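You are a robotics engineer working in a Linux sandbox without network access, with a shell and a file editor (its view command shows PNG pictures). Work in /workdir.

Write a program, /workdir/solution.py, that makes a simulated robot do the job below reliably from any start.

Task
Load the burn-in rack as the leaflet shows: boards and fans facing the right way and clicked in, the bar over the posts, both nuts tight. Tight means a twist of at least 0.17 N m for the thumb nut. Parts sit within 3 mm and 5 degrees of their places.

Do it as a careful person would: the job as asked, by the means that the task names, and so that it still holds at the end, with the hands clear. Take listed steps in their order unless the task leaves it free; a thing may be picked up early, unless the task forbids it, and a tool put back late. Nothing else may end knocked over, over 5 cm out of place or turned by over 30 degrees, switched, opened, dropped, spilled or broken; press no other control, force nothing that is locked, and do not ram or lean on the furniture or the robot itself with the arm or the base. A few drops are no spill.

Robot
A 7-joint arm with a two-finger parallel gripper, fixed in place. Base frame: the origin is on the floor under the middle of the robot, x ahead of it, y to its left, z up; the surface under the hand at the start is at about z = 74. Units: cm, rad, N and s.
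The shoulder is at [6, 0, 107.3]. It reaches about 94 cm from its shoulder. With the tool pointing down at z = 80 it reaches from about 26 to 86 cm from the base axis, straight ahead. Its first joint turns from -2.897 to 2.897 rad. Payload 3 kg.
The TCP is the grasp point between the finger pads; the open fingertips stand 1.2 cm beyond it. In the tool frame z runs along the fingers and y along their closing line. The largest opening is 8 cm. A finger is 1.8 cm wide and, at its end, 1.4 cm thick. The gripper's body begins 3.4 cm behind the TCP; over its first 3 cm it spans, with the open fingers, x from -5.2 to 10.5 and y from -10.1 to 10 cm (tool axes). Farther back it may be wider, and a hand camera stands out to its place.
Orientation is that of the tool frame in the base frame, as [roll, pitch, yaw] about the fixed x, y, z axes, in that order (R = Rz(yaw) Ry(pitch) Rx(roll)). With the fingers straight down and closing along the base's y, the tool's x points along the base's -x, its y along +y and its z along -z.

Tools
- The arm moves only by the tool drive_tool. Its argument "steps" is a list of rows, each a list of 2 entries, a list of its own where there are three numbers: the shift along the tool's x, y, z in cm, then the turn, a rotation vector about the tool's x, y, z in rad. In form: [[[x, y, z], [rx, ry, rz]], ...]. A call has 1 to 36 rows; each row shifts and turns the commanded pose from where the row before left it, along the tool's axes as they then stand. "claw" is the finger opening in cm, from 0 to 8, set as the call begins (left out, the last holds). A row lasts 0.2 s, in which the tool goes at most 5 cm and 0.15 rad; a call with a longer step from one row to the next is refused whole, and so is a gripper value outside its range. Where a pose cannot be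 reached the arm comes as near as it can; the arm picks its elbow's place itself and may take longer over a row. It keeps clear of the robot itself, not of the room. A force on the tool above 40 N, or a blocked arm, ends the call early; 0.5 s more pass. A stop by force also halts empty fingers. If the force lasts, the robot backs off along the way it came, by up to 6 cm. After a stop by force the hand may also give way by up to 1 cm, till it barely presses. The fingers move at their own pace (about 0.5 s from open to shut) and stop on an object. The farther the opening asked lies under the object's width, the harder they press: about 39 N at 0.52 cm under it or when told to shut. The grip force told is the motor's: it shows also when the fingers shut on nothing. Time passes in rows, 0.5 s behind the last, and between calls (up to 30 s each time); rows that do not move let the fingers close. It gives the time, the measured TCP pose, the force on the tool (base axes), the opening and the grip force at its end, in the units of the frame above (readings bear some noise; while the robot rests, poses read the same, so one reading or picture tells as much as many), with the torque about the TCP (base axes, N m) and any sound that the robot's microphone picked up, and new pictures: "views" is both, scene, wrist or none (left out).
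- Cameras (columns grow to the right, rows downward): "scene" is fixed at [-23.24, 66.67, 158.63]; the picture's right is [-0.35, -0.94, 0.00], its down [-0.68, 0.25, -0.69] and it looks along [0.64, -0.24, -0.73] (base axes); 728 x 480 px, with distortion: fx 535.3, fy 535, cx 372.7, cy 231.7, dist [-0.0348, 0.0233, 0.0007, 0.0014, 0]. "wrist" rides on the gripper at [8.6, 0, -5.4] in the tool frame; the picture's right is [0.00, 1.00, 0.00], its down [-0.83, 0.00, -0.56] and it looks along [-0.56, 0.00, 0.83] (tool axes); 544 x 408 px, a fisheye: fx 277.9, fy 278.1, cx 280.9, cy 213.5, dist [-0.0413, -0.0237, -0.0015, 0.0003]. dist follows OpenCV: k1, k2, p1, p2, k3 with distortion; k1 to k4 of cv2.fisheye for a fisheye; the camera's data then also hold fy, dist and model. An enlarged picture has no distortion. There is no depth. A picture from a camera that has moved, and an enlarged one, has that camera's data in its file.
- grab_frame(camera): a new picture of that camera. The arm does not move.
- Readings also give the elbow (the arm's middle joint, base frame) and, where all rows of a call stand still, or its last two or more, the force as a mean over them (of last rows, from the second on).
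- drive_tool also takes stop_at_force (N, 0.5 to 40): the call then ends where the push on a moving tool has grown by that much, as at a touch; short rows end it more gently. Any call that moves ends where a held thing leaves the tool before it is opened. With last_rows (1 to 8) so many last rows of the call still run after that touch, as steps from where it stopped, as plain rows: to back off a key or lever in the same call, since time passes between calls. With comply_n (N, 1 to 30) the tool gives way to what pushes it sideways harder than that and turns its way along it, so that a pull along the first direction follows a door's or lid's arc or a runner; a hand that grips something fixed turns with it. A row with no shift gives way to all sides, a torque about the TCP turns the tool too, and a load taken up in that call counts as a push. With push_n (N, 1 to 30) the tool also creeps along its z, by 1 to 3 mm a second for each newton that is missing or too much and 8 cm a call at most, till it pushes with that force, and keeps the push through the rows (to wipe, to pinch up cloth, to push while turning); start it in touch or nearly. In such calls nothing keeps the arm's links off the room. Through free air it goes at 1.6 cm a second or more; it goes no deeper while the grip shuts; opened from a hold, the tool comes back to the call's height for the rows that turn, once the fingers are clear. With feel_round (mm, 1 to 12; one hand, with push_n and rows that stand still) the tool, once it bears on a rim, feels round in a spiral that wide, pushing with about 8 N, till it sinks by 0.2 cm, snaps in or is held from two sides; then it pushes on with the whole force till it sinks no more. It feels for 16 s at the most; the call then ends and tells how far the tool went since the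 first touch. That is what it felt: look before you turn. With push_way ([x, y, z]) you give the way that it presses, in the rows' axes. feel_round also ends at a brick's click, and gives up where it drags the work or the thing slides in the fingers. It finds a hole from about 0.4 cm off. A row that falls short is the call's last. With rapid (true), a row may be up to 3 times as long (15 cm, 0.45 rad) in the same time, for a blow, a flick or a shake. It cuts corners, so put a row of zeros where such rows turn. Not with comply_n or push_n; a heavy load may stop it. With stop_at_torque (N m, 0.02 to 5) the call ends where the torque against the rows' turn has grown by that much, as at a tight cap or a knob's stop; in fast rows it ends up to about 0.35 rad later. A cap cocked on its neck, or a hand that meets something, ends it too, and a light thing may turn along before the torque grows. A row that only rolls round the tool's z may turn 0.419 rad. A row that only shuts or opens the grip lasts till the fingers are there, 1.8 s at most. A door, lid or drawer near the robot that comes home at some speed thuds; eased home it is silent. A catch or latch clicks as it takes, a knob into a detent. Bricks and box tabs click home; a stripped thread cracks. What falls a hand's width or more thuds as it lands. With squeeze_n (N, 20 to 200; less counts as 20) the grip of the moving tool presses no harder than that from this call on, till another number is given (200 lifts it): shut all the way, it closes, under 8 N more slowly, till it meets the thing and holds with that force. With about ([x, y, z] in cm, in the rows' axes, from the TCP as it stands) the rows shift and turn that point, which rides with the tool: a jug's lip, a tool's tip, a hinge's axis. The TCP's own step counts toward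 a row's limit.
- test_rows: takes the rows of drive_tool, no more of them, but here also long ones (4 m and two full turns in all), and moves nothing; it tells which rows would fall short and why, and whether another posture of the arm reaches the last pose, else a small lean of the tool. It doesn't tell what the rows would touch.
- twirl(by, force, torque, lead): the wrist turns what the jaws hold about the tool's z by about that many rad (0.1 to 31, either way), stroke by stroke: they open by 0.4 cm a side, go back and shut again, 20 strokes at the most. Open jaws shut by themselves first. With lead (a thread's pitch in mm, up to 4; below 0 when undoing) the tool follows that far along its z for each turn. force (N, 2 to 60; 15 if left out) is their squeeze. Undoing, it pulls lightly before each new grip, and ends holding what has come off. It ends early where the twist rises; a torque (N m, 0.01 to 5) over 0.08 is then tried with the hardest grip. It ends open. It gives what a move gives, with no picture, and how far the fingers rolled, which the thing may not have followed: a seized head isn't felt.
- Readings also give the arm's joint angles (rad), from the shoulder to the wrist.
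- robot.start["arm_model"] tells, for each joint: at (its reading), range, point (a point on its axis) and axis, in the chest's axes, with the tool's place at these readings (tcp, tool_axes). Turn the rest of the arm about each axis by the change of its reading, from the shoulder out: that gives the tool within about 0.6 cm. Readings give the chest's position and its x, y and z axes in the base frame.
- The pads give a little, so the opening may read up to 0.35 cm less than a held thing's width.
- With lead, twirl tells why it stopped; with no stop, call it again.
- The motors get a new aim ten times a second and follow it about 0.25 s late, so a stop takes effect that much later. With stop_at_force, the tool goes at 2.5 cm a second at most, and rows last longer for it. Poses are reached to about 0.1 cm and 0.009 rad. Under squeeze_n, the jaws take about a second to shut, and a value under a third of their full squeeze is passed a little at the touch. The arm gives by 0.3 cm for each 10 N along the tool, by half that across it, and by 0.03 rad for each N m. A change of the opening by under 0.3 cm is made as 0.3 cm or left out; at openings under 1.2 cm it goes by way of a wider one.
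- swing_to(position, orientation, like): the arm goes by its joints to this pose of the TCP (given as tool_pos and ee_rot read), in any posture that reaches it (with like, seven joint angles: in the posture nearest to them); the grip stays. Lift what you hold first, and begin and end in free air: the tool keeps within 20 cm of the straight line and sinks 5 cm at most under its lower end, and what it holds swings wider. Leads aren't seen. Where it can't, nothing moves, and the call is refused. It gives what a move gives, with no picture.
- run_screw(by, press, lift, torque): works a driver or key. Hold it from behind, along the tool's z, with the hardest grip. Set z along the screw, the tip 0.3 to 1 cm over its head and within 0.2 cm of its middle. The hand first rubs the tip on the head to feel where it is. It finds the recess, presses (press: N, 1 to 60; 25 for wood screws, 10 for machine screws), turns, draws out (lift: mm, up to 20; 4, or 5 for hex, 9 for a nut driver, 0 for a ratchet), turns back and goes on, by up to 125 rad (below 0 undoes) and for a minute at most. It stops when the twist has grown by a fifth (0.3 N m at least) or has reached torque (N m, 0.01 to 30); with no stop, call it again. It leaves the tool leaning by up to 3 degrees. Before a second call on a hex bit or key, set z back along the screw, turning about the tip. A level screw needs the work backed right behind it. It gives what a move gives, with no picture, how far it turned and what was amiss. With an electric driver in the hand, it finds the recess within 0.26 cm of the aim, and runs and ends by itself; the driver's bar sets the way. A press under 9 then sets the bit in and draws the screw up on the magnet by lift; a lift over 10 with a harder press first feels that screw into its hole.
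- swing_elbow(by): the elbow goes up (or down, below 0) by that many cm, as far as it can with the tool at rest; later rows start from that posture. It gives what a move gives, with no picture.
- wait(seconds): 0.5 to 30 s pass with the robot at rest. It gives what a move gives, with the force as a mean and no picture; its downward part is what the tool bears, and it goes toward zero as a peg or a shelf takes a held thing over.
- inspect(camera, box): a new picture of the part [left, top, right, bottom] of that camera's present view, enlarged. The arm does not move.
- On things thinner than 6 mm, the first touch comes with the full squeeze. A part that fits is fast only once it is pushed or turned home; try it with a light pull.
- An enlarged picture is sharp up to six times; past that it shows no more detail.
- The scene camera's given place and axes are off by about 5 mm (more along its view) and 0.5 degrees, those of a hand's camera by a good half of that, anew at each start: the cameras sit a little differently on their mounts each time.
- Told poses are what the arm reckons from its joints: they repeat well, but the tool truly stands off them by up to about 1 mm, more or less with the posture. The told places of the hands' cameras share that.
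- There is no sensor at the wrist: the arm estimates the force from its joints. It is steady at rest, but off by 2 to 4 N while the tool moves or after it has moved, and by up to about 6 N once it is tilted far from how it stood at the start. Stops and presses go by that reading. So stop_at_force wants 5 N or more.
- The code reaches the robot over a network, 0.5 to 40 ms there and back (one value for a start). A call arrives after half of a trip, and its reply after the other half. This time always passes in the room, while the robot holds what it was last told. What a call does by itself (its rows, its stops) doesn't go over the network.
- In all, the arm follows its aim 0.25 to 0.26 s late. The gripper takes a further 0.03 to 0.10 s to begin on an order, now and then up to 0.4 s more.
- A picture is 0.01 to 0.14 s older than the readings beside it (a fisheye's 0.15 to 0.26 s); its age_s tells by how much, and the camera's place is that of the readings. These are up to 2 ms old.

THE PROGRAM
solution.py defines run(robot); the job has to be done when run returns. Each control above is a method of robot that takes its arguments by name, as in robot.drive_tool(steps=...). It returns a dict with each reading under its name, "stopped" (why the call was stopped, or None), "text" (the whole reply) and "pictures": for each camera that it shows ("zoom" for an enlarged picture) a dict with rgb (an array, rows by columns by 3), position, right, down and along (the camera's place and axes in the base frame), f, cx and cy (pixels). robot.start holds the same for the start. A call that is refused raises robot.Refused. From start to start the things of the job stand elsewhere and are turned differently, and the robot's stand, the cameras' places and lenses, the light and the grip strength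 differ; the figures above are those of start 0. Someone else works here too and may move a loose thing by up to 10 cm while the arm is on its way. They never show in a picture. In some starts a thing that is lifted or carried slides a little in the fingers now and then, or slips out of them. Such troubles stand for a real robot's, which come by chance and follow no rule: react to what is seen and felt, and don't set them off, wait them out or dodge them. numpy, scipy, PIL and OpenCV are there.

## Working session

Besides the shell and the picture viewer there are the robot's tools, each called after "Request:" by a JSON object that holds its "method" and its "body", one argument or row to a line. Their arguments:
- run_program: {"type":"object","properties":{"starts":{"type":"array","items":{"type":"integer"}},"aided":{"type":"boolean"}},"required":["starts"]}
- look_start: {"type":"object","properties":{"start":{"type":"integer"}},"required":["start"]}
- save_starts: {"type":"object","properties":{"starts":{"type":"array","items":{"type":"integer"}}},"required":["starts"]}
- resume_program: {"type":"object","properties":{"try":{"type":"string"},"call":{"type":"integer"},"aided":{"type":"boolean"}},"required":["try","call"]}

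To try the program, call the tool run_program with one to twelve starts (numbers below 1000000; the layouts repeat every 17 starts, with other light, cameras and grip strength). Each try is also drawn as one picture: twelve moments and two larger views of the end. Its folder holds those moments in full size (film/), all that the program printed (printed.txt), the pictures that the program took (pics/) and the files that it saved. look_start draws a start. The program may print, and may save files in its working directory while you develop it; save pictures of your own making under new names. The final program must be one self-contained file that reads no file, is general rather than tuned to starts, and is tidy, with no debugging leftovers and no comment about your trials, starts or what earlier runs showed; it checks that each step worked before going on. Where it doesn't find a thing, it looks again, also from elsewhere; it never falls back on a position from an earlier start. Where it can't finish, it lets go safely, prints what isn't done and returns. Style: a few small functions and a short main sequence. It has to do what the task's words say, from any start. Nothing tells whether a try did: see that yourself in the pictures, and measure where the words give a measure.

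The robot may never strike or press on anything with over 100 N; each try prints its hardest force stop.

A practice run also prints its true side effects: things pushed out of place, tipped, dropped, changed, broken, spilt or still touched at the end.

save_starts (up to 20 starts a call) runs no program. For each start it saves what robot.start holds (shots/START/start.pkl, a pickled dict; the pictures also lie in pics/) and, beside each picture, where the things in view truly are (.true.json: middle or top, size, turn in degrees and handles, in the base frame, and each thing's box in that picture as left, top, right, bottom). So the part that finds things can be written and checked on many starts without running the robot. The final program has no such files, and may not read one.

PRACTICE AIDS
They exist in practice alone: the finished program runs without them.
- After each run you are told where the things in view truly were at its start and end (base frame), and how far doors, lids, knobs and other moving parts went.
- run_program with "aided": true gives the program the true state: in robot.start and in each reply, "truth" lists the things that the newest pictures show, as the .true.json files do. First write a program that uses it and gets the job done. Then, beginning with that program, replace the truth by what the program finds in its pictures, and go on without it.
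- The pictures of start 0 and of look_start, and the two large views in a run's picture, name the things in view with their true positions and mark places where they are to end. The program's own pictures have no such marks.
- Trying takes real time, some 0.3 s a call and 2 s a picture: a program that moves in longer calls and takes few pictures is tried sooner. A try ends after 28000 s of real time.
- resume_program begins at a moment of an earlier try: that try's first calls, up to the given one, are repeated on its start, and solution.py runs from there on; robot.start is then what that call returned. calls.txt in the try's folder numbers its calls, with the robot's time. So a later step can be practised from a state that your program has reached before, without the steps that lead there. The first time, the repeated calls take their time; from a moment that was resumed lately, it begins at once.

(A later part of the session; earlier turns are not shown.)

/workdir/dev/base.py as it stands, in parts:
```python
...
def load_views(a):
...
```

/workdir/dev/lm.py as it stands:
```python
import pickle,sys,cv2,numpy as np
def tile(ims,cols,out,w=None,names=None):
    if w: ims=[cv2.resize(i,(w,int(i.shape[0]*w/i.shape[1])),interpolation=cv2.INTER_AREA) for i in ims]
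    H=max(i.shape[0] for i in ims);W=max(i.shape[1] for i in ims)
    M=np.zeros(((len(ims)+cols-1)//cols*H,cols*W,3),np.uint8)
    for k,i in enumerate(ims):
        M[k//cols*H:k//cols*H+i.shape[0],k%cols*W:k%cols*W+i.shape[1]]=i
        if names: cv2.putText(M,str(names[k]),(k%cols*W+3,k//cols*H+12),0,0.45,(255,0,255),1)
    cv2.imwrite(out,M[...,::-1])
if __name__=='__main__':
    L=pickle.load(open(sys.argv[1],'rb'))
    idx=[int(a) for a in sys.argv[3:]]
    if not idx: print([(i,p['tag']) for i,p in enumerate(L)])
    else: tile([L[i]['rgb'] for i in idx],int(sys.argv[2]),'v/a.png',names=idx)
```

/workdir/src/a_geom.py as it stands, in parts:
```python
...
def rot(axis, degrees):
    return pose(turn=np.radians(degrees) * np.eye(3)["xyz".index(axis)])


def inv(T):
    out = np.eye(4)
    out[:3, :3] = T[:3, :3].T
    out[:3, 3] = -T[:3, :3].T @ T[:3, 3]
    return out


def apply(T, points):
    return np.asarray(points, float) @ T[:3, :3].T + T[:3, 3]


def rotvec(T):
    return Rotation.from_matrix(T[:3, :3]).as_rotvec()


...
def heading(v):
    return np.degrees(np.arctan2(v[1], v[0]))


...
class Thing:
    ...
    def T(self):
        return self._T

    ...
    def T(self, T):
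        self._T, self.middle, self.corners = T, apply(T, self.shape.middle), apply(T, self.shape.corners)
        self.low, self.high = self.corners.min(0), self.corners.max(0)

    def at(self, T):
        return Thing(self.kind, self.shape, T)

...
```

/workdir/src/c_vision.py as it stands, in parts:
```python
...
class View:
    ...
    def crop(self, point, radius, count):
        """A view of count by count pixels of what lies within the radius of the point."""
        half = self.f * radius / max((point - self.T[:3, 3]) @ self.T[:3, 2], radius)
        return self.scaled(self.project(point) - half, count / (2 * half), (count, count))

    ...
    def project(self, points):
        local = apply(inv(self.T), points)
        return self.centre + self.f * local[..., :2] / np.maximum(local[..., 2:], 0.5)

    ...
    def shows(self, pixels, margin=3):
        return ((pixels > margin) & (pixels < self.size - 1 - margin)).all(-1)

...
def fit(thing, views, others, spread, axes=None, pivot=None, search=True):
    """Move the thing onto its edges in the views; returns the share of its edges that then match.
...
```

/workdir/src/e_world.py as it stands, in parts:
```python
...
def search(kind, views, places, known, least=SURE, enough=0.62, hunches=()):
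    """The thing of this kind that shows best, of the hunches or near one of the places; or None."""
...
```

View /workdir/v/a.png

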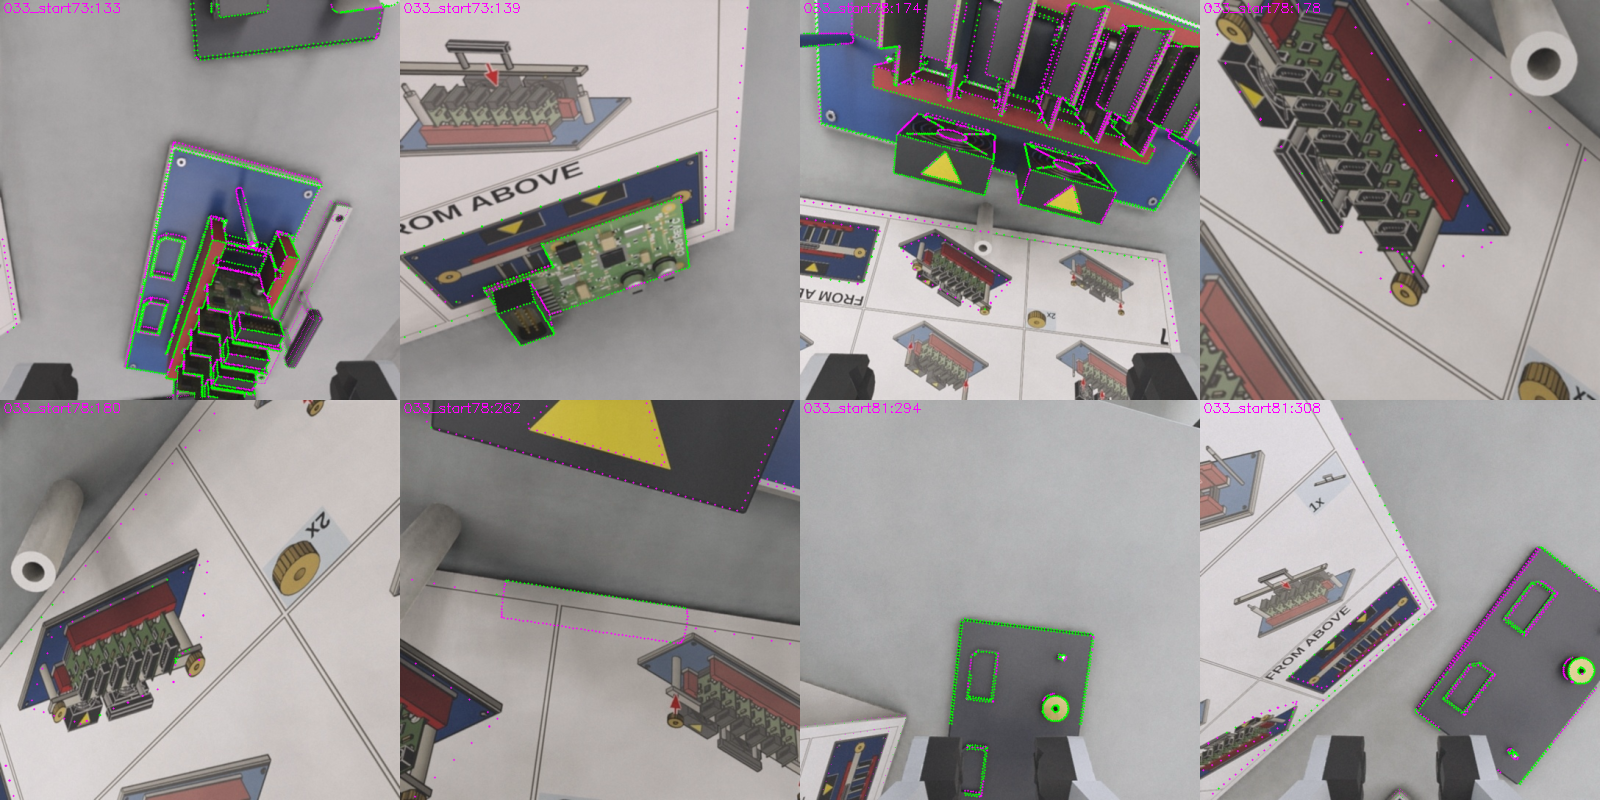

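```bash
cd /workdir; cat > /tmp/t.py <<'E'
exec(open('/workdir/dev/base.py').read())
V=load_views('033_start81'); p=np.array([58.1,7.9,74.6])
idx=[i for i in range(199,246) if V[i].shows(V[i].project(p),20)]; print(idx)
tile([V[i].crop(p,12,300).rgb for i in idx[:10]],5,'v/a.png',w=300,names=idx[:10])
for run,vs in (('033_start78',[174,175,176,262,263]),('033_start81',range(199,220)),('033_start73',[133,134,135,139])):
    V=load_views(run); views=[V[i] for i in vs]; T=views[0].things; L=T[1].at(T[1].T)
    s0=fit(L.at(L.T),views,[t for t in T if t is not T[1]],[.01]*6,search=False); s=fit(L,views,[t for t in T if t is not T[1]],[.6,.6,.3,1.5,.5,1.5]); d=inv(T[1].T)@L.T
    print(run,round(s0,2),round(s,2),d[:3,3],np.degrees(rotvec(d)),apply(d,[(-21,-9.6,0),(21,-9.6,0)])-[(-21,-9.6,0),(21,-9.6,0)])
E
python3 /tmp/t.py; grep " search sleeve" runs/033_start81/log.txt | sed -n 3,9p | cut -c1-170;  grep -E " search sleeve|size_up sleeve" runs/033_start78/log.txt | sed -n 2,7p | cut -c1-170
```

```text
[199, 200, 201, 204, 206, 207, 208, 209, 218, 219, 229, 231, 232, 233, 234, 243, 244]
033_start78 0.23 0.57 [-0.16 -0.6  -0.16] [-1.8  -0.7   1.05] [[ 0.02 -0.99 -0.11]
 [ 0.01 -0.21  0.4 ]]
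033_start81 0.37 0.66 [-0.34 -0.39  0.45] [-1.56 -0.38  0.9 ] [[-0.19 -0.72  0.58]
 [-0.19 -0.05  0.85]]
033_start73 0.35 0.37 [ 0.23 -0.22 -0.25] [-0.91 -0.82  0.26] [[ 0.27 -0.31 -0.4 ]
 [ 0.27 -0.12  0.2 ]]
2676s c694 v130 search sleeve [0.68@88,16/0 0.35@85,39/90 0.33@91,34/3 0.23@86,39/90 0.14@86,40/91]
4733s c1045 v195 search sleeve [0.77@77,34/82 0.13@79,32/1 0.00@47,51/0 0.00@47,51/0 0.00@47,51/0]
4933s c1082 v202 search sleeve [0.42@89,36/90 0.37@88,36/83 0.32@89,37/89 0.22@85,32/101 0.16@88,38/90]
5042s c1104 v208 search sleeve [0.31@80,48/89 0.31@80,47/89 0.22@86,39/90 0.21@87,38/90 0.20@87,38/90]
5149s c1148 v220 search sleeve [0.56@87,37/91 0.55@88,37/90 0.48@86,38/90 0.46@87,37/91 0.41@88,37/90]
5214s c1161 v224 search sleeve [0.11@90,33/90 0.06@91,32/90 -0.00@91,39/0 -0.02@88,39/112 -0.06@90,36/84]
5247s c1170 v227 search sleeve [0.27@79,48/3 0.23@73,22/90 0.16@80,47/2 0.16@81,47/127 0.06@81,47/70]
458s c44 v14 search sleeve [0.87@73,2/1]
3418s c898 v172 size_up sleeve<[72.99  1.66 78.24] yaw -0.6 tilt 0.0> [0.83 0.89] [-0.07  0.07 -0.08]
3542s c934 v177 search sleeve [0.61@57,44/3 0.56@53,39/0 0.04@63,25/90 0.01@22,37/0 0.00@76,26/6]
3715s c946 v181 search sleeve [0.54@57,44/0 0.10@57,44/0 0.06@56,44/113 0.03@56,44/67 0.01@56,44/118]
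3726s c946 v181 size_up sleeve<[56.83 44.01 77.45] yaw 0.0 tilt 0.5> [0.04 0.62 0.04 0.25 0.56] [ 0.32 -0.1  -0.02]
3903s c958 v185 search sleeve [0.33@57,44/0 0.20@57,43/2 0.05@56,44/111 0.05@56,44/110 0.01@55,44/120]
```

View /workdir/v/a.png

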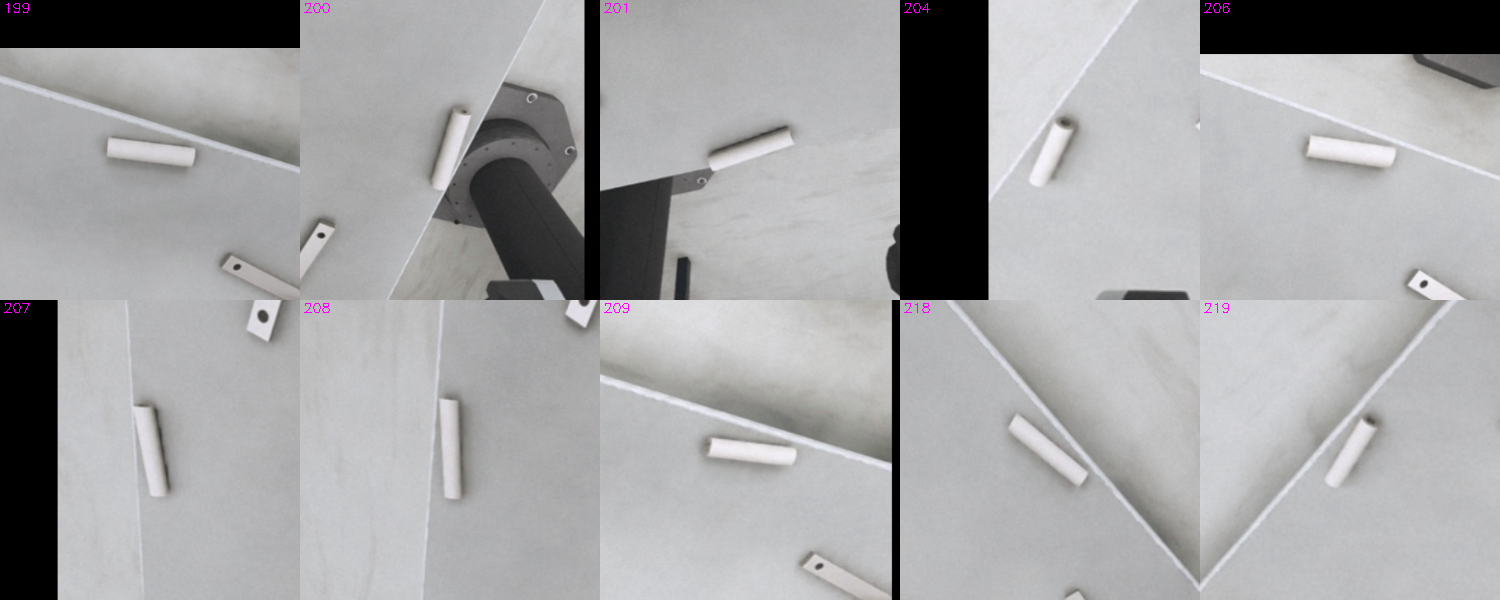

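```bash
cd /workdir; grep -E " c72[3-6] " runs/033_start73/log.txt | cut -c1-150; cat > /tmp/t.py <<'E'
exec(open('/workdir/dev/base.py').read())
import re
for run in ('033_start78','033_start81','033_start73','033_start68','033_start70','033_start76','033_start80','033_start84'):
    V=load_views(run); n=int(re.search(r' v(\d+) ===== guide 0',open(f'runs/{run}/log.txt').read())[1]); T=V[n].things
    L=T[1].at(T[1].T); others=[t for t in T if t is not T[1]]; views=V[8:14]; t0=time.time()
    s0=fit(L.at(L.T),views,others,[.01]*6,search=False); s=fit(L,views,others,[.6,.6,.05,1.5,.05,1.5],pivot=apply(L.T,(0,-9.6,0)),axes=L.T); d=inv(T[1].T)@L.T
    late=V[n::5]; s1=fit(T[1].at(T[1].T),late,others,[.01]*6,search=False); s2=fit(L.at(L.T),late,others,[.01]*6,search=False)
    M=L.at(L.T); s3=fit(M,late,others,[.3,.3,.3,1,.3,.5],pivot=apply(L.T,(0,-9.6,0)),axes=L.T); e=inv(L.T)@M.T
    print(run,f'{s0:.2f}->{s:.2f}',apply(d,(0,-9.6,0))+(0,9.6,0),np.degrees(rotvec(d)),f'late {s1:.2f}->{s2:.2f}->{s3:.2f}',apply(e,(0,-9.6,0))+(0,9.6,0),np.degrees(rotvec(e)),'lean',np.degrees(rotvec(inv(rot('z',heading(M.T[:3,0])))@M.T))[0].round(1),apply(M.T,(0,-9.6,0))[2].round(2))
E
python3 /tmp/t.py
```

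```text
2762s c724 v133 load [0.84] <[-0.06 -0.03  0.08] r[-0.03  0.25  0.5 ]>
2773s c726 v133   * drive_tool {} 1560.70 [56.25 44.38 88.93] [1.90 -1.70 0.80] 0.00 stopped in row 18: the held thing left the tool; the commanded po
2773s c726 v133 TROUBLE a part has slipped out of the fingers
033_start78 0.44->0.61 [ 0.33 -0.59  0.04] [-2.26 -0.02  1.44] late 0.28->0.48->0.48 [-0.12 -0.05  0.04] [-0.2  -0.09 -0.51] lean -3.0 74.35
033_start81 0.38->0.44 [-0.07 -0.04  0.01] [ 1.13 -0.02  0.99] late 0.26->0.29->0.53 [-0.07 -0.52  0.68] [-2.92 -0.07  0.03] lean -2.2 74.24
033_start73 0.18->0.62 [-0.04 -0.46 -0.03] [0.45 0.   0.33] late 0.24->0.20->0.49 [-0.03  0.15 -0.25] [-1.9   0.19 -0.03] lean -2.0 74.42
033_start68 0.43->0.71 [-0.11 -0.36  0.03] [-2.3  -0.01  0.74] late 0.36->0.65->0.66 [ 0.02 -0.05  0.11] [-0.08 -0.03  0.1 ] lean -2.9 74.4
033_start70 0.47->0.54 [0.32 0.19 0.06] [ 1.89 -0.03  0.86] late 0.25->0.26->0.44 [ 0.15 -0.39  0.48] [-0.68 -0.26  0.46] lean 1.0 74.39
033_start76 0.47->0.62 [ 0.19 -0.53 -0.  ] [ 0.25 -0.02  1.2 ] late 0.40->0.49->0.60 [ 0.07 -0.14  0.27] [-2.27 -0.15  0.09] lean -2.4 74.36
033_start80 0.49->0.70 [ 0.3  -0.36  0.01] [-1.31 -0.01  1.11] late 0.31->0.57->0.68 [ 0.34 -0.12  0.17] [-1.13  0.04 -0.05] lean -2.5 74.44
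033_start84 0.56->0.66 [-0.05 -0.02  0.01] [ 0.77  0.   -0.24] late 0.58->0.53->0.72 [-0.26  0.   -0.12] [-0.06 -0.07  0.19] lean 0.5 74.01
```

```bash
cd /workdir && wc -l src/*.py && cat src/a_geom.py src/b_shapes.py src/c_vision.py
```

```text
  164 src/a_geom.py
  141 src/b_shapes.py
  274 src/c_vision.py
  181 src/d_arm.py
  204 src/e_world.py
  282 src/f_cell.py
  191 src/g_grasp.py
  389 src/h_job.py
 1826 total
from collections import Counter, namedtuple
from contextlib import suppress
from functools import cached_property, lru_cache
from itertools import product

import cv2
import numpy as np
from scipy.optimize import least_squares
from scipy.spatial import ConvexHull
from scipy.spatial.transform import Rotation


# ------------------------------------------------------------------ poses (4 x 4 matrices, cm)

def pose(p=(0, 0, 0), turn=(0, 0, 0)):
    T = np.eye(4)
    T[:3, :3] = Rotation.from_rotvec(turn).as_matrix()
    T[:3, 3] = p
    return T


def shift(x=0.0, y=0.0, z=0.0):
    return pose((x, y, z))


def rot(axis, degrees):
    return pose(turn=np.radians(degrees) * np.eye(3)["xyz".index(axis)])


def inv(T):
    out = np.eye(4)
    out[:3, :3] = T[:3, :3].T
    out[:3, 3] = -T[:3, :3].T @ T[:3, 3]
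    return out


def apply(T, points):
    return np.asarray(points, float) @ T[:3, :3].T + T[:3, 3]


def rotvec(T):
    return Rotation.from_matrix(T[:3, :3]).as_rotvec()


def norm(v):
    return np.linalg.norm(v, axis=-1)


def heading(v):
    return np.degrees(np.arctan2(v[1], v[0]))


def tilt(T):
    return np.degrees(np.arccos(np.clip(T[2, 2], -1, 1)))


# ------------------------------------------------------------------ shapes made of convex solids

def prism(outline, z0, z1):
    return np.array([(x, y, z) for z in (z0, z1) for x, y in outline], float)


def box(x0, x1, y0, y1, z0, z1):
    return prism([(x0, y0), (x1, y0), (x1, y1), (x0, y1)], z0, z1)


def rod(x, y, radius, z0, z1, sides=20):
    a = np.arange(sides) * 2 * np.pi / sides
    return prism(np.c_[x + radius * np.cos(a), y + radius * np.sin(a)], z0, z1)


def bevelled(x, y, z0, z1, bevel):
    return np.vstack([box(-x, x, bevel - y, y - bevel, z0 + bevel, z1 - bevel),
                      box(bevel - x, x - bevel, -y, y, z0 + bevel, z1 - bevel),
                      box(bevel - x, x - bevel, bevel - y, y - bevel, z0, z1)])


class Shape:
    """A union of convex solids, each given as (corner points, material)."""

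    def __init__(self, solids, spacing=0.3):
        self.solids = solids
        self.corners = np.vstack([points for points, _ in solids])
        self.low, self.high = self.corners.min(0), self.corners.max(0)
        self.middle = (self.low + self.high) / 2
        self.radius = norm(self.corners - self.middle).max()
        planes, materials, edges, self.first, base = [], [], [], [], 0
        for points, material in solids:
            hull = ConvexHull(points)
            faces = hull.equations[np.unique(hull.equations.round(4) + 0.0, axis=0, return_index=True)[1]]
            self.first.append(len(planes))
            planes += list(faces)
            materials += [material] * len(faces)
            for i, corners in enumerate(hull.simplices):
                for k, j in enumerate(hull.neighbors[i]):
                    if j > i and hull.equations[i, :3] @ hull.equations[j, :3] < 0.9999:
                        edges.append((*(np.delete(corners, k) + base), *hull.equations[i, :3], *hull.equations[j, :3]))
            base += len(points)
        self.planes, self.materials = np.float32(planes), np.array(materials)
        edges = np.array(edges)
        ends = edges[:, :2].astype(int)
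        counts = np.ceil(norm(self.corners[ends[:, 1]] - self.corners[ends[:, 0]]) / spacing).astype(int)
        self.ends = np.repeat(ends, counts, 0)
        self.share = np.concatenate([(np.arange(n) + 0.5) / n for n in counts])[:, None]
        a, b = self.corners[self.ends[:, 0]], self.corners[self.ends[:, 1]]
        self.points, self.tangents = a + self.share * (b - a), (b - a) / norm(b - a)[:, None]
        self.sides = np.repeat(edges[:, 2:], counts, 0).reshape(-1, 2, 3)

    def cast(self, origin, rays):
        """For each ray: how far it runs to the shape (inf if it misses), and the face it meets."""
        slope = np.float32(rays) @ self.planes[:, :3].T
        with np.errstate(divide="ignore", invalid="ignore"):
            t = np.float32(-(self.planes[:, :3] @ origin + self.planes[:, 3])) / slope
        entering = np.where(slope < 0, t, -np.inf)
        enter = np.maximum.reduceat(entering, self.first, 1)
        leave = np.minimum.reduceat(np.where(slope >= 0, t, np.inf), self.first, 1)
        depth = np.where((enter < leave) & (enter > 0), enter, np.inf).min(1)
        return depth, (entering == depth[:, None]).argmax(1)

    @cached_property
    def skin(self):
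        """Points strewn over the surface, with their normals and materials."""
        rng, points, faces = np.random.default_rng(0), [], []
        for eye in self.middle + Rotation.random(100, rng).apply((0, 0, 20 * self.radius)):
            rays = self.middle + self.radius * rng.uniform(-1, 1, (60, 3)) - eye
            depth, face = self.cast(eye, rays)
            hit = np.isfinite(depth)
            points += list(eye + rays[hit] * depth[hit, None])
            faces += list(face[hit])
        some = rng.permutation(len(faces))[:160]
        return np.array(points)[some], self.planes[faces, :3][some], self.materials[faces][some]

    def distance(self, points):
        """A lower bound of each point's distance to the shape; below 0 inside it."""
        heights = np.float32(points) @ self.planes[:, :3].T + self.planes[:, 3]
        return np.maximum.reduceat(heights, self.first, 1).min(1)


class Thing:
    def __init__(self, kind, shape, T):
        self.kind, self.shape, self.T = kind, shape, T

    @property
    def T(self):
        return self._T

    @T.setter
    def T(self, T):
        self._T, self.middle, self.corners = T, apply(T, self.shape.middle), apply(T, self.shape.corners)
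        self.low, self.high = self.corners.min(0), self.corners.max(0)

    def at(self, T):
        return Thing(self.kind, self.shape, T)

    def gap(self, other):
        """About how far two things are apart (at most 2); below 0 where they overlap."""
        least = 2.0
        if np.maximum(self.low - other.high, other.low - self.high).max() < least:
            for a, b in ((self, other), (other, self)):
                points = apply(inv(b.T) @ a.T, a.shape.points)
                points = points[((points > b.shape.low - least) & (points < b.shape.high + least)).all(1)]
                if len(points):
                    least = min(least, b.shape.distance(points).min())
        return least


# ------------------------------------------------------------------ the parts

BENCH, WHITE, GREY, STEEL, BLACK, SLATE, BLUE, RED, GREEN, LIME, BRASS, YELLOW, BORE, OLIVE = range(14)
COLOURS = np.array([(168, 168, 168), (196, 194, 190), (184, 183, 182), (105, 112, 130), (52, 52, 55), (76, 76, 85),
                    (62, 90, 142), (152, 62, 60), (78, 90, 56), (150, 158, 108), (172, 150, 92), (206, 194, 76),
                    (78, 76, 72), (125, 133, 80)])
GLOSS = np.array([0, 0, 0.1, 0.2, 0.12, 0.05, 0, 0, 0.25, 0, 0.2, 0, 0, 0.3], np.float32)

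PLATE, POST_TOP, SLOT_FLOOR = 1.36, 10.25, 2.2
POSTS = [(-12.5, 2.1), (12.5, 2.1)]
FAN_POCKETS = [(-4.2, 6.8), (4.2, 6.8)]
SLOTS = [3.0 * (i - 2.5) for i in range(6)]


def keyed(a, b, cut):
    return np.array([(-a, -b), (a, -b), (a, b - cut), (a - cut, b), (-a, b)])


def fan_pocket(at, z0, z1, material):
    outer, inner = keyed(2.47, 1.27, 0.66) + at, keyed(2.29, 1.09, 0.54) + at
    return [(prism([outer[i - 1], outer[i], inner[i], inner[i - 1]], z0, z1), material) for i in range(5)]


def holder_solids():
    solids = [(bevelled(10, 6.5, 0, 0.8, 0.2), SLATE)]
    for side in (-1, 1):
        solids += [(rod(7.5 * side, -3.5, 0.27, 0.8, 2.3, 8), STEEL)] + fan_pocket((4.8 * side, 3.8), 0.8, 1.3, SLATE)
    return solids


def rack_solids():
    """x runs along the rack, y toward the fans; the origin is on the bench, amid the board slots."""
    solids = [(box(-14.8, 14.8, -4.83, 8.55, 0, 1.15), GREY), (box(-14.6, 14.6, -4.6, 8.38, PLATE - 0.02, PLATE), BLUE)]
    for y in (-3.25, 3.25):
        for rim in ((-9.75, 9.75, y - 0.83, y - 0.69), (-9.75, 9.75, y + 0.69, y + 0.83),
                    (-9.75, -9.6, y - 0.83, y + 0.83), (9.6, 9.75, y - 0.83, y + 0.83)):
            solids.append((box(*rim, 2.06, 2.07), WHITE))
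    for x, y in POSTS:
        solids += [(rod(x, y, 0.28, PLATE, POST_TOP - 0.12, 16), STEEL),
                   (rod(x, y, 0.2, POST_TOP - 0.01, POST_TOP, 12), WHITE)]
    for at in FAN_POCKETS:
        solids += fan_pocket(at, PLATE, 2.07, WHITE)
    for x in SLOTS:
        jaw = ((0.39, PLATE), (0.39, 2.46), (0.09, SLOT_FLOOR), (0.09, PLATE))
        solids += [(np.array([(x + s * a, y, z) for y in (-2.2, 2.2) for a, z in jaw]), BLACK) for s in (-1, 1)]
        solids.append((box(x - 0.09, x + 0.09, -2, 2, PLATE, SLOT_FLOOR), BRASS))
    return solids


def guide_solids():
    """The grooves face +y."""
    solids = [(box(-9.5, 9.5, -0.59, 0.15, 0, 4.2), RED)]
    for i in range(7):
        tooth = [(x, y, z) for y in (0.15, 0.59) for z, half in ((0, 0.11), (3.55, 0.11), (4.2, 0.41))
                 for x in (SLOTS[i - 1] + half if i else -9.5, SLOTS[i] - half if i < 6 else 9.5)]
        solids.append((np.array(tooth), RED))
    return solids


def board_solids():
    """The components face +x; the tab with the connector is on the -y side. Of the capacitors there is one tip."""
    return [(box(-0.08, 0.08, -2.9, 2.9, 0, 5.99), GREEN), (box(-0.08, 0.08, -2.9, 1, 5.99, 9.19), GREEN),
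            (box(-0.083, -0.08, -2.9, 2.9, 0, 6), OLIVE), (box(-0.083, -0.08, -2.9, 1, 6, 9.2), OLIVE),
            (box(-0.08, 0.08, 1, 2.9, 5.99, 6), LIME), (box(-0.08, 0.08, -2.9, 1, 9.19, 9.2), LIME),
            (box(0.08, 1.28, -2.7, 0.8, 7.2, 8.9), BLACK), (box(0.76, 0.77, -1.41, -1.4, 0.9, 0.91), STEEL)]


def fan_solids():
    """The arrow points to -y, where the hub's label is. Of the grilles there are the spokes."""
    spokes = [(apply(shift(z=3.74) @ rot("y", angle), box(1.1, 3.55, -1.29, 1.29, -0.04, 0.04)), STEEL)
              for angle in range(45, 360, 90)]
    return spokes + [(box(-3, 3, -1.24, 1.24, 0.75, 6.72), BLACK), (prism(keyed(2.2, 1, 0.5), 0, 0.75), BLACK),
                     (prism([(0, -1), (1.31, 0.81), (-1.31, 0.81)], 6.72, 6.75), YELLOW),
                     (rod(0, 3.8, 1, -1.26, -1.24)[:, [0, 2, 1]], GREY)]


def bar_solids():
    solids = [(box(-13.75, 13.75, -0.8, 0.8, 0, 0.8), GREY), (bevelled(4, 0.6, 4, 5.6, 0.3), SLATE)]
    for x, _ in POSTS:
        solids += [(rod(x, 0, 0.38, -0.003, 0.803, 16), BORE), (rod(np.sign(x) * 3, 0, 0.39, 0.8, 4, 16), GREY)]
    return solids


def leaflet_solids():
    """A leaning sheet with its darkest pictures."""
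    lean = shift(y=-9.6, z=0.14) @ rot("x", 63)
    solids = [(box(-21, 21, 0, 29.7, -0.3, 0), WHITE), (box(7.7, 19.9, 1.9, 7.3, 0, 0.01), BLUE),
              (prism([(-18.6, 22.7), (-10.9, 18.9), (-7.9, 21), (-15.5, 24.9)], 0, 0.01), BLUE),
              (prism([(-3, 23), (1, 20.8), (2.3, 22.4), (-1.7, 24.5)], 0, 0.01), RED),
              (prism([(-4.9, 5), (2.7, 1.2), (5.4, 3.3), (3, 6), (-2.7, 8.2)], 0, 0.01), SLATE)]
    return [(apply(lean, points), material) for points, material in solids]


MAGAZINE_SLOTS = [shift(x=7.83 - 3.3 * i, z=0.8) @ rot("y", 4) for i in range(6)]


def magazine_solids(loaded):
    solids = [(bevelled(10.5, 4.5, 0, 0.8, 0.2), SLATE)]
    for slot in MAGAZINE_SLOTS:
        solids.append((box(-0.35, 0.35, -3.2, 3.2, 0.8, 1.4) + (slot[0, 3], 0, 0), BLACK))
        solids += [(apply(slot, points), material) for points, material in board_solids() if loaded]
    return solids


SHAPES = {
    "rack": Shape(rack_solids()),
    "leaflet": Shape(leaflet_solids(), 0.8),
    "holder": Shape(holder_solids()),
    "magazine": Shape(magazine_solids(False)),
    "full magazine": Shape(magazine_solids(True)),
    "guide": Shape(guide_solids(), 0.2),
    "board": Shape(board_solids(), 0.15),
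    "fan": Shape(fan_solids(), 0.15),
    "sleeve": Shape([(rod(0, 0, 0.7, 0, 6.9, 32), WHITE), (rod(0, 0, 0.35, -0.003, 6.903), BORE)], 0.15),
    "bar": Shape(bar_solids(), 0.2),
    "nut": Shape([(rod(0, 0, 1.21, 0.5, 1.5, 32), BRASS), (rod(0, 0, 0.7, 0, 0.5), BRASS),
                  (rod(0, 0, 0.31, -0.003, 1.503), BLACK)], 0.12),
}
WRIST = Shape([(bevelled(7, 7, -7, 7, 3.5), WHITE)], 1)


@lru_cache(None)
def hand_shape(opening):
    """The gripper in the tool frame: fingers, body, camera, the box behind it and the last link."""
    solids = []
    for side in (-1, 1):
        shank = np.vstack([box(-0.95, 0.95, 0.6, 1.6, -0.6, -0.5), box(-1.05, 1.05, 1.3, 2.65, -3.4, -2.2)])
        solids += [((points + (0, opening / 2, 0)) * (1, side, 1), BLACK)
                   for points in (box(-0.9, 0.9, 0, 1.4, -0.75, 1.2), shank)]
    solids += [(np.vstack([box(-2.1, 2.1, -10.1, 10.1, -3.5, -3.4), box(-3.2, 3.2, -10.5, 10.5, -12, -10)]), WHITE),
               (box(7.3, 11.4, -1.4, 1.4, -8.6, -4.4), BLACK), (box(3, 8, -0.7, 0.7, -11, -6.5), BLACK),
               (box(-5.3, -3, -1.6, 1.6, -10.6, -5.2), BLACK), (rod(0, 0, 6, -28, -12, 10), WHITE)]
    return Shape(solids, 0.5)


@lru_cache(None)
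def blind_shape(opening):
    """What the gripper hides from its own camera."""
    return Shape([solid for i, solid in enumerate(hand_shape(opening).solids) if i < 5], 5)


# ------------------------------------------------------------------ fitting shapes to pictures

def tone(rgb):
    """Colours as two hue ratios and a brightness, so that light and shade count little."""
    r, g, b = np.moveaxis(np.log(np.asarray(rgb, np.float32) + 16), -1, 0)
    return np.stack([1.5 * (r - g), 1.5 * (g - b), (r + g + b) / 3], -1)


TONES = tone(COLOURS)
DISTINCT = ((norm(TONES[:, None] - TONES) / 0.8) ** 2).clip(0.1, 1)


def misfit(rgb):
    """How badly each colour suits each material, whose hue may be paler or stronger than usual."""
    tones = tone(rgb).reshape(-1, 1, 3)
    hue, usual = tones[..., :2], np.float32(TONES[:, :2])
    strength = ((hue * usual).sum(-1) / ((usual ** 2).sum(-1) + 1e-6)).clip(0.45, 1.9)[..., None]
    off_hue = ((hue - strength * usual) ** 2).sum(-1) / (0.1 + 0.08 * norm(usual)) ** 2
    return np.minimum((off_hue + ((tones[..., 2] - TONES[:, 2]) / (0.25 + GLOSS)) ** 2) / 2, 4.0)


class View:
    """An undistorted picture, the pose of its camera, and the hand as far as it stands in the way."""

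    def __init__(self, rgb, f, centre, T, blind=()):
        self.rgb, self.f, self.centre, self.T, self.blind = rgb, f, np.array(centre, float), T, list(blind)
        self.size = np.array(rgb.shape[1::-1])

    @cached_property
    def light(self):
        return cv2.GaussianBlur((np.float32(self.rgb) / 255) ** 2.2, (0, 0), 0.8)

    @cached_property
    def misfit(self):
        return misfit(self.rgb)

    @cached_property
    def small(self):
        return self.scaled(np.zeros(2), 260 / self.size[0], 260 * self.size // self.size[0])

    def scaled(self, corner, k, size):
        soft = cv2.GaussianBlur(self.rgb, (0, 0), max(0.4 / k, 0.3))
        rgb = cv2.warpAffine(soft, np.c_[k * np.eye(2), -k * corner], size)
        return View(rgb, k * self.f, k * (self.centre - corner), self.T, self.blind)

    def crop(self, point, radius, count):
        """A view of count by count pixels of what lies within the radius of the point."""
        half = self.f * radius / max((point - self.T[:3, 3]) @ self.T[:3, 2], radius)
        return self.scaled(self.project(point) - half, count / (2 * half), (count, count))

    @property
    def grid(self):
        return np.mgrid[:self.size[1], :self.size[0]][::-1].reshape(2, -1).T

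    def project(self, points):
        local = apply(inv(self.T), points)
        return self.centre + self.f * local[..., :2] / np.maximum(local[..., 2:], 0.5)

    def rays(self, pixels):
        flat = (np.asarray(pixels, float) - self.centre) / self.f
        rays = np.concatenate([flat, np.ones_like(flat[..., :1])], -1) @ self.T[:3, :3].T
        return rays / norm(rays)[..., None]

    def on_level(self, pixels, z):
        rays = self.rays(pixels)
        return self.T[:3, 3] + rays * ((z - self.T[2, 3]) / np.minimum(rays[..., 2:], -1e-3))

    def shows(self, pixels, margin=3):
        return ((pixels > margin) & (pixels < self.size - 1 - margin)).all(-1)

    def sample(self, pixels):
        pixels = np.float32(pixels)
        return cv2.remap(self.light, pixels[..., 0], pixels[..., 1], cv2.INTER_LINEAR, borderMode=cv2.BORDER_REPLICATE)

    def trace(self, pixels, things):
        """What each pixel would show: the thing's index (-1: none), its depth, face normal and material."""
        rays, eye = self.rays(pixels), self.T[:3, 3]
        index, depth = np.full(len(rays), -1), np.full(len(rays), np.inf)
        normals, materials = np.zeros((len(rays), 3)), np.full(len(rays), BENCH)
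        for i, thing in enumerate(things):
            near = np.flatnonzero(norm(np.cross(rays, thing.middle - eye)) < thing.shape.radius)
            if len(near):
                R = thing.T[:3, :3]
                found, face = thing.shape.cast(apply(inv(thing.T), eye), rays[near] @ R)
                nearer = found < depth[near]
                near, face = near[nearer], face[nearer]
                index[near], depth[near] = i, found[nearer]
                normals[near], materials[near] = thing.shape.planes[face, :3] @ R.T, thing.shape.materials[face]
        return index, depth, normals, materials


class Outline:
    """The edges of a thing that a view should show, and how strongly it shows edges across them."""

    def __init__(self, view, thing, others, reach, most=700):
        shape, eye = thing.shape, view.T[:3, 3]
        facing = np.einsum("nij,nj->ni", shape.sides, apply(inv(thing.T), eye) - shape.points) > 0
        sharp = np.einsum("ni,ni->n", shape.sides[:, 0], shape.sides[:, 1]) < 0.85
        points = apply(thing.T, shape.points)
        pixels = view.project(points)
        along = view.project(points + 0.1 * shape.tangents @ thing.T[:3, :3].T) - pixels
        distance = norm(points - eye)
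        keep = np.where(sharp, facing.any(1), facing[:, 0] != facing[:, 1]) & view.shows(pixels)
        keep = np.flatnonzero(keep & (norm(along) > 0.015 * view.f / distance) & ((points - eye) @ view.T[:3, 2] > 1))
        keep = keep[::len(keep) // (3 * most) + 1]
        along = along[keep] / norm(along[keep])[:, None]
        across, things = along[:, ::-1] * (1, -1), [thing] + list(others) + view.blind
        a, b = (view.trace(pixels[keep] + side * across, things) for side in (-0.8, 0.8))
        contrast, doubt = TONES[b[3]] - TONES[a[3]], 2 * (GLOSS[a[3]] + GLOSS[b[3]])
        contrast[:, 2] -= contrast[:, 2].clip(-doubt, doubt)
        with np.errstate(invalid="ignore"):
            step = ~(abs(a[1] - b[1]) < 0.5)
        visible = (np.minimum(a[1], b[1]) > distance[keep] - np.where(sharp[keep], 0.3, 0.8)) & ((a[0] == 0) | (b[0] == 0))
        visible &= step | (a[3] != b[3]) | (norm(a[2] - b[2]) > 0.55)
        visible &= np.maximum(a[0], b[0]) <= len(others)
        pick = np.flatnonzero(visible)
        pick = pick[np.linspace(0, len(pick) - 1, min(most, len(pick))).astype(int)]
        self.view, self.index = view, keep[pick]
        self.pixels, self.across, contrast = pixels[self.index], across[pick], contrast[pick]
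        self.signed = norm(contrast) > 0.45
        self.weight = np.where(self.signed, 1.0, 0.5)
        self.scale = view.f / norm(thing.middle - eye)
        self.half = int(np.ceil(reach * self.scale)) + 5
        if len(pick):
            offsets = np.arange(-self.half - 1, self.half + 2)[None, :, None]
            line = self.pixels[:, None] + offsets * self.across[:, None]
            light = sum(view.sample(line + k * along[pick, None]) for k in (-2.4, -1.2, 0, 1.2, 2.4)) / 5
            tones = tone(255 * light ** (1 / 2.2))
            self.slope, change = light[:, 2:] - light[:, :-2], tones[:, 2:] - tones[:, :-2]
            expected = np.einsum("nkc,nc->nk", change, contrast / (norm(contrast)[:, None] + 1e-6))
            glare = np.maximum(light[:, 2:], light[:, :-2]).min(2) > 0.62
            self.response = np.where(self.signed[:, None] & ~glare, np.maximum(expected, 0), norm(change))

    def jacobian(self, thing, frame):
        """Pixels across each edge for a unit shift along, or turn about, each axis of the frame."""
        points, axes = apply(thing.T, thing.shape.points[self.index]), frame[:3, :3].T
        moves = [np.broadcast_to(axis, points.shape) for axis in axes]
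        moves += [np.cross(axis, points - frame[:3, 3]) for axis in axes]
        here = self.view.project(points)
        return np.stack([((self.view.project(points + 1e-4 * m) - here) * self.across).sum(1) for m in moves], 1) / 1e-4

    def peaks(self, width):
        """Each edge's offset to the best match near it, in pixels, and how clear that match is (0 to 1)."""
        r, rows = self.response[:, 3:-3], np.arange(len(self.response))
        top = (r >= self.response[:, 2:-4]) & (r > self.response[:, 4:-2]) & (r > 0.025)
        clear = top * r / (r + 0.08)
        k = (clear * np.exp(-0.5 * (np.arange(3 - self.half, self.half - 2) / width) ** 2)).argmax(1)
        near = np.einsum("nkc,nc->nk", self.slope[rows[:, None], k[:, None] + np.arange(7)], self.slope[rows, k + 3])
        j = near[:, 1:6].argmax(1)
        before, at, after = near[rows, j], near[rows, j + 1], near[rows, j + 2]
        fine = 0.5 * (before - after) / np.minimum(before - 2 * at + after, -1e-12)
        return k + j + 1 - self.half + fine.clip(-0.5, 0.5), clear[rows, k]


def moved(T, frame, step):
    return frame @ pose(step[:3], step[3:]) @ inv(frame) @ T


def search_step(outlines, jacobians, spread, rng):
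    """The move within about two spreads that lays most edges on edges of the pictures."""
    J, weight = np.vstack(jacobians), np.concatenate([o.weight for o in outlines])
    half = max(o.half for o in outlines)
    clear = np.vstack([np.pad(o.response / (o.response + 0.12), ((0, 0), (half - o.half + 1,) * 2)) for o in outlines])
    rows = np.unique(np.linspace(0, len(J) - 1, 260).astype(int))
    J, weight, clear = np.float32(J[rows]), weight[rows], np.float32(clear[rows])
    best = np.zeros((1, 6))
    for width in (1, 0.4, 0.16, 0.06):
        blur = max(0.7, 0.25 * width * np.median(norm(J * spread)))
        soft = cv2.GaussianBlur(cv2.dilate(clear, np.ones((1, int(blur) * 2 + 1))), (0, 1), blur)
        steps = np.vstack([best, best[rng.integers(len(best), size=1200)] + rng.normal(size=(1200, 6)) * spread * width])
        columns = np.rint(np.float32(steps) @ J.T + half + 1).astype(int).clip(0, 2 * half + 2)
        merit = soft[np.arange(len(J)), columns] @ weight / weight.sum() - 0.002 * ((steps / spread) ** 2).sum(1)
        best = steps[np.argsort(-merit)[:12]]
    return best[0]


def fit(thing, views, others, spread, axes=None, pivot=None, search=True):
    """Move the thing onto its edges in the views; returns the share of its edges that then match.

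    spread: how far it may be off along (cm) and about (degrees) the axes, which pass through the pivot.
    """
    spread = np.r_[spread[:3], np.radians(spread[3:])]
    frame = np.eye(4) if axes is None else axes.copy()
    frame[:3, 3] = thing.middle if pivot is None else pivot
    reach = 2 * (spread[:3].max() + 0.7 * thing.shape.radius * spread[3:].max())
    rng, total, share = np.random.default_rng(0), np.zeros(6), 0.0
    for stage in ([1.0, 0.3] if search else []) + [-3.0, -2.0, -1.5]:
        outlines = [Outline(v, thing, others, reach * stage if stage > 0 else 0.2) for v in views]
        outlines = [o for o in outlines if len(o.index) > 3]
        if sum(len(o.index) for o in outlines) < 15:
            return 0.0
        jacobians = [o.jacobian(thing, frame) for o in outlines]
        if stage > 0:
            step = search_step(outlines, jacobians, spread * stage, rng)
        else:
            offset, clear = np.hstack([o.peaks(-stage) for o in outlines])
            J, weight = np.vstack(jacobians), np.concatenate([o.weight for o in outlines])
            step = np.zeros(6)
            for _ in range(5):
                w = 0.5 * weight * clear / (1 + ((offset - J @ step) / (-0.4 * stage)) ** 2) ** 2
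                step = np.linalg.solve(J.T @ (w[:, None] * J) + np.diag(spread ** -2.0),
                                       J.T @ (w * offset) - total / spread ** 2)
            share = weight @ ((abs(offset - J @ step) < 1.3) & (clear > 0.3)) / weight.sum()
        thing.T, total = moved(thing.T, frame, step), total + step
    return share


# ------------------------------------------------------------------ finding things by their colours

class Evidence:
    """How much better each material explains each pixel of a view than what is known to be there."""

    def __init__(self, view, known):
        self.view, costs = view, view.misfit
        index, self.depth, _, self.material = view.trace(view.grid, list(known) + view.blind)
        self.seen = (index < len(known)) & view.rgb.reshape(-1, 3).any(1)
        expected = np.minimum(costs[np.arange(len(costs)), self.material], 3.0)
        self.gain = np.float32(((expected[:, None] - costs) / 2).clip(-1, 1) - 0.05) * self.seen[:, None]

    def at(self, points, material):
        """For a grid of points: the material's gain there, and whether the view shows them."""
        pixels = np.float32(self.view.project(points))
        layers = np.float32(np.c_[self.gain[:, material].clip(0), self.seen, self.depth.clip(0, 999)])
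        found = cv2.remap(layers.reshape(*self.view.size[::-1], 3), pixels[..., 0], pixels[..., 1], cv2.INTER_NEAREST)
        return found[..., :2] * (found[..., 2:] > norm(points - self.view.T[:3, 3])[..., None] - 1.5)

    def of(self, thing):
        """The gain of the pixels that the thing would cover, less that of a margin round it, and their number."""
        index, depth, _, material = self.view.trace(self.view.grid, [thing])
        covered = (index == 0) & self.seen & (depth < self.depth + 0.3)
        outline = np.uint8(index == 0).reshape(self.view.size[::-1])
        margin = (cv2.dilate(outline, np.ones((9, 9))) > cv2.dilate(outline, np.ones((3, 3)))).ravel() & self.seen
        mine = material[covered]
        spill = self.gain[margin].clip(0).sum(0) / (margin.sum() + 1)
        weight = DISTINCT[mine, self.material[covered]]
        return weight @ (self.gain[covered, mine] - spill[mine]), weight.sum()

    def support(self, points, normals, materials):
        """The mean gain of each row of surface points, as far as they face the camera and are not hidden."""
        view, rays = self.view, points - self.view.T[:3, 3]
        pixels, distance = np.rint(view.project(points)).astype(int), norm(rays)
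        index = view.shows(pixels, 0) * (pixels @ (1, view.size[0]))
        facing = (-(rays * normals).sum(-1) / distance).clip(0)
        return (facing * (index > 0) * (distance < self.depth[index] + 0.3) * self.gain[index, materials]).mean(-1)

    def best_place(self, thing):
        """The short level shift of the thing that gains most, as (gain in square cm, shifted thing)."""
        view, middle = self.view, thing.middle
        pixels = view.project(thing.corners)
        low, high = np.floor(pixels.min(0)).astype(int) - 3, np.ceil(pixels.max(0)).astype(int) + 3
        patch = np.mgrid[low[1]:high[1] + 1, low[0]:high[0] + 1][::-1]
        index, _, _, material = view.trace(patch.reshape(2, -1).T, [thing])
        material = np.where(index == 0, material, -1).reshape(patch.shape[1:])
        anchor, total = (low + high) // 2, np.zeros(view.size[::-1], np.float32)
        for m in np.unique(material)[1:]:
            gain, mask = self.gain[:, m].reshape(total.shape), np.float32(material == m)
            margin = cv2.dilate(mask, np.ones((7, 7))) * (material < 0)
            for layer, weights in ((gain, mask), (gain.clip(0), -margin * mask.sum() / (margin.sum() + 1))):
                total += cv2.filter2D(layer, -1, weights, anchor=(anchor - low).tolist(), borderType=cv2.BORDER_CONSTANT)
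        pixel = norm(middle - view.T[:3, 3]) / view.f
        near = norm(view.grid - anchor) * pixel < 2 + 0.35 * thing.shape.radius
        _, gain, _, best = cv2.minMaxLoc(total, np.uint8(near).reshape(total.shape))
        step = view.on_level(view.project(middle) + best - anchor, middle[2]) - middle
        return gain * pixel ** 2, thing.at(pose(step) @ thing.T)


def likeness(thing, views, known):
    """How well the thing's colours show where it should stand: 1 at best, below 0 if it isn't there."""
    sums = [Evidence(view.crop(thing.middle, 1.2 * thing.shape.radius, 56), known).of(thing) for view in views
            if view.shows(view.project(thing.middle))]
    gain, count = np.sum(sums + [(0, 5)], 0)
    return gain / count
```

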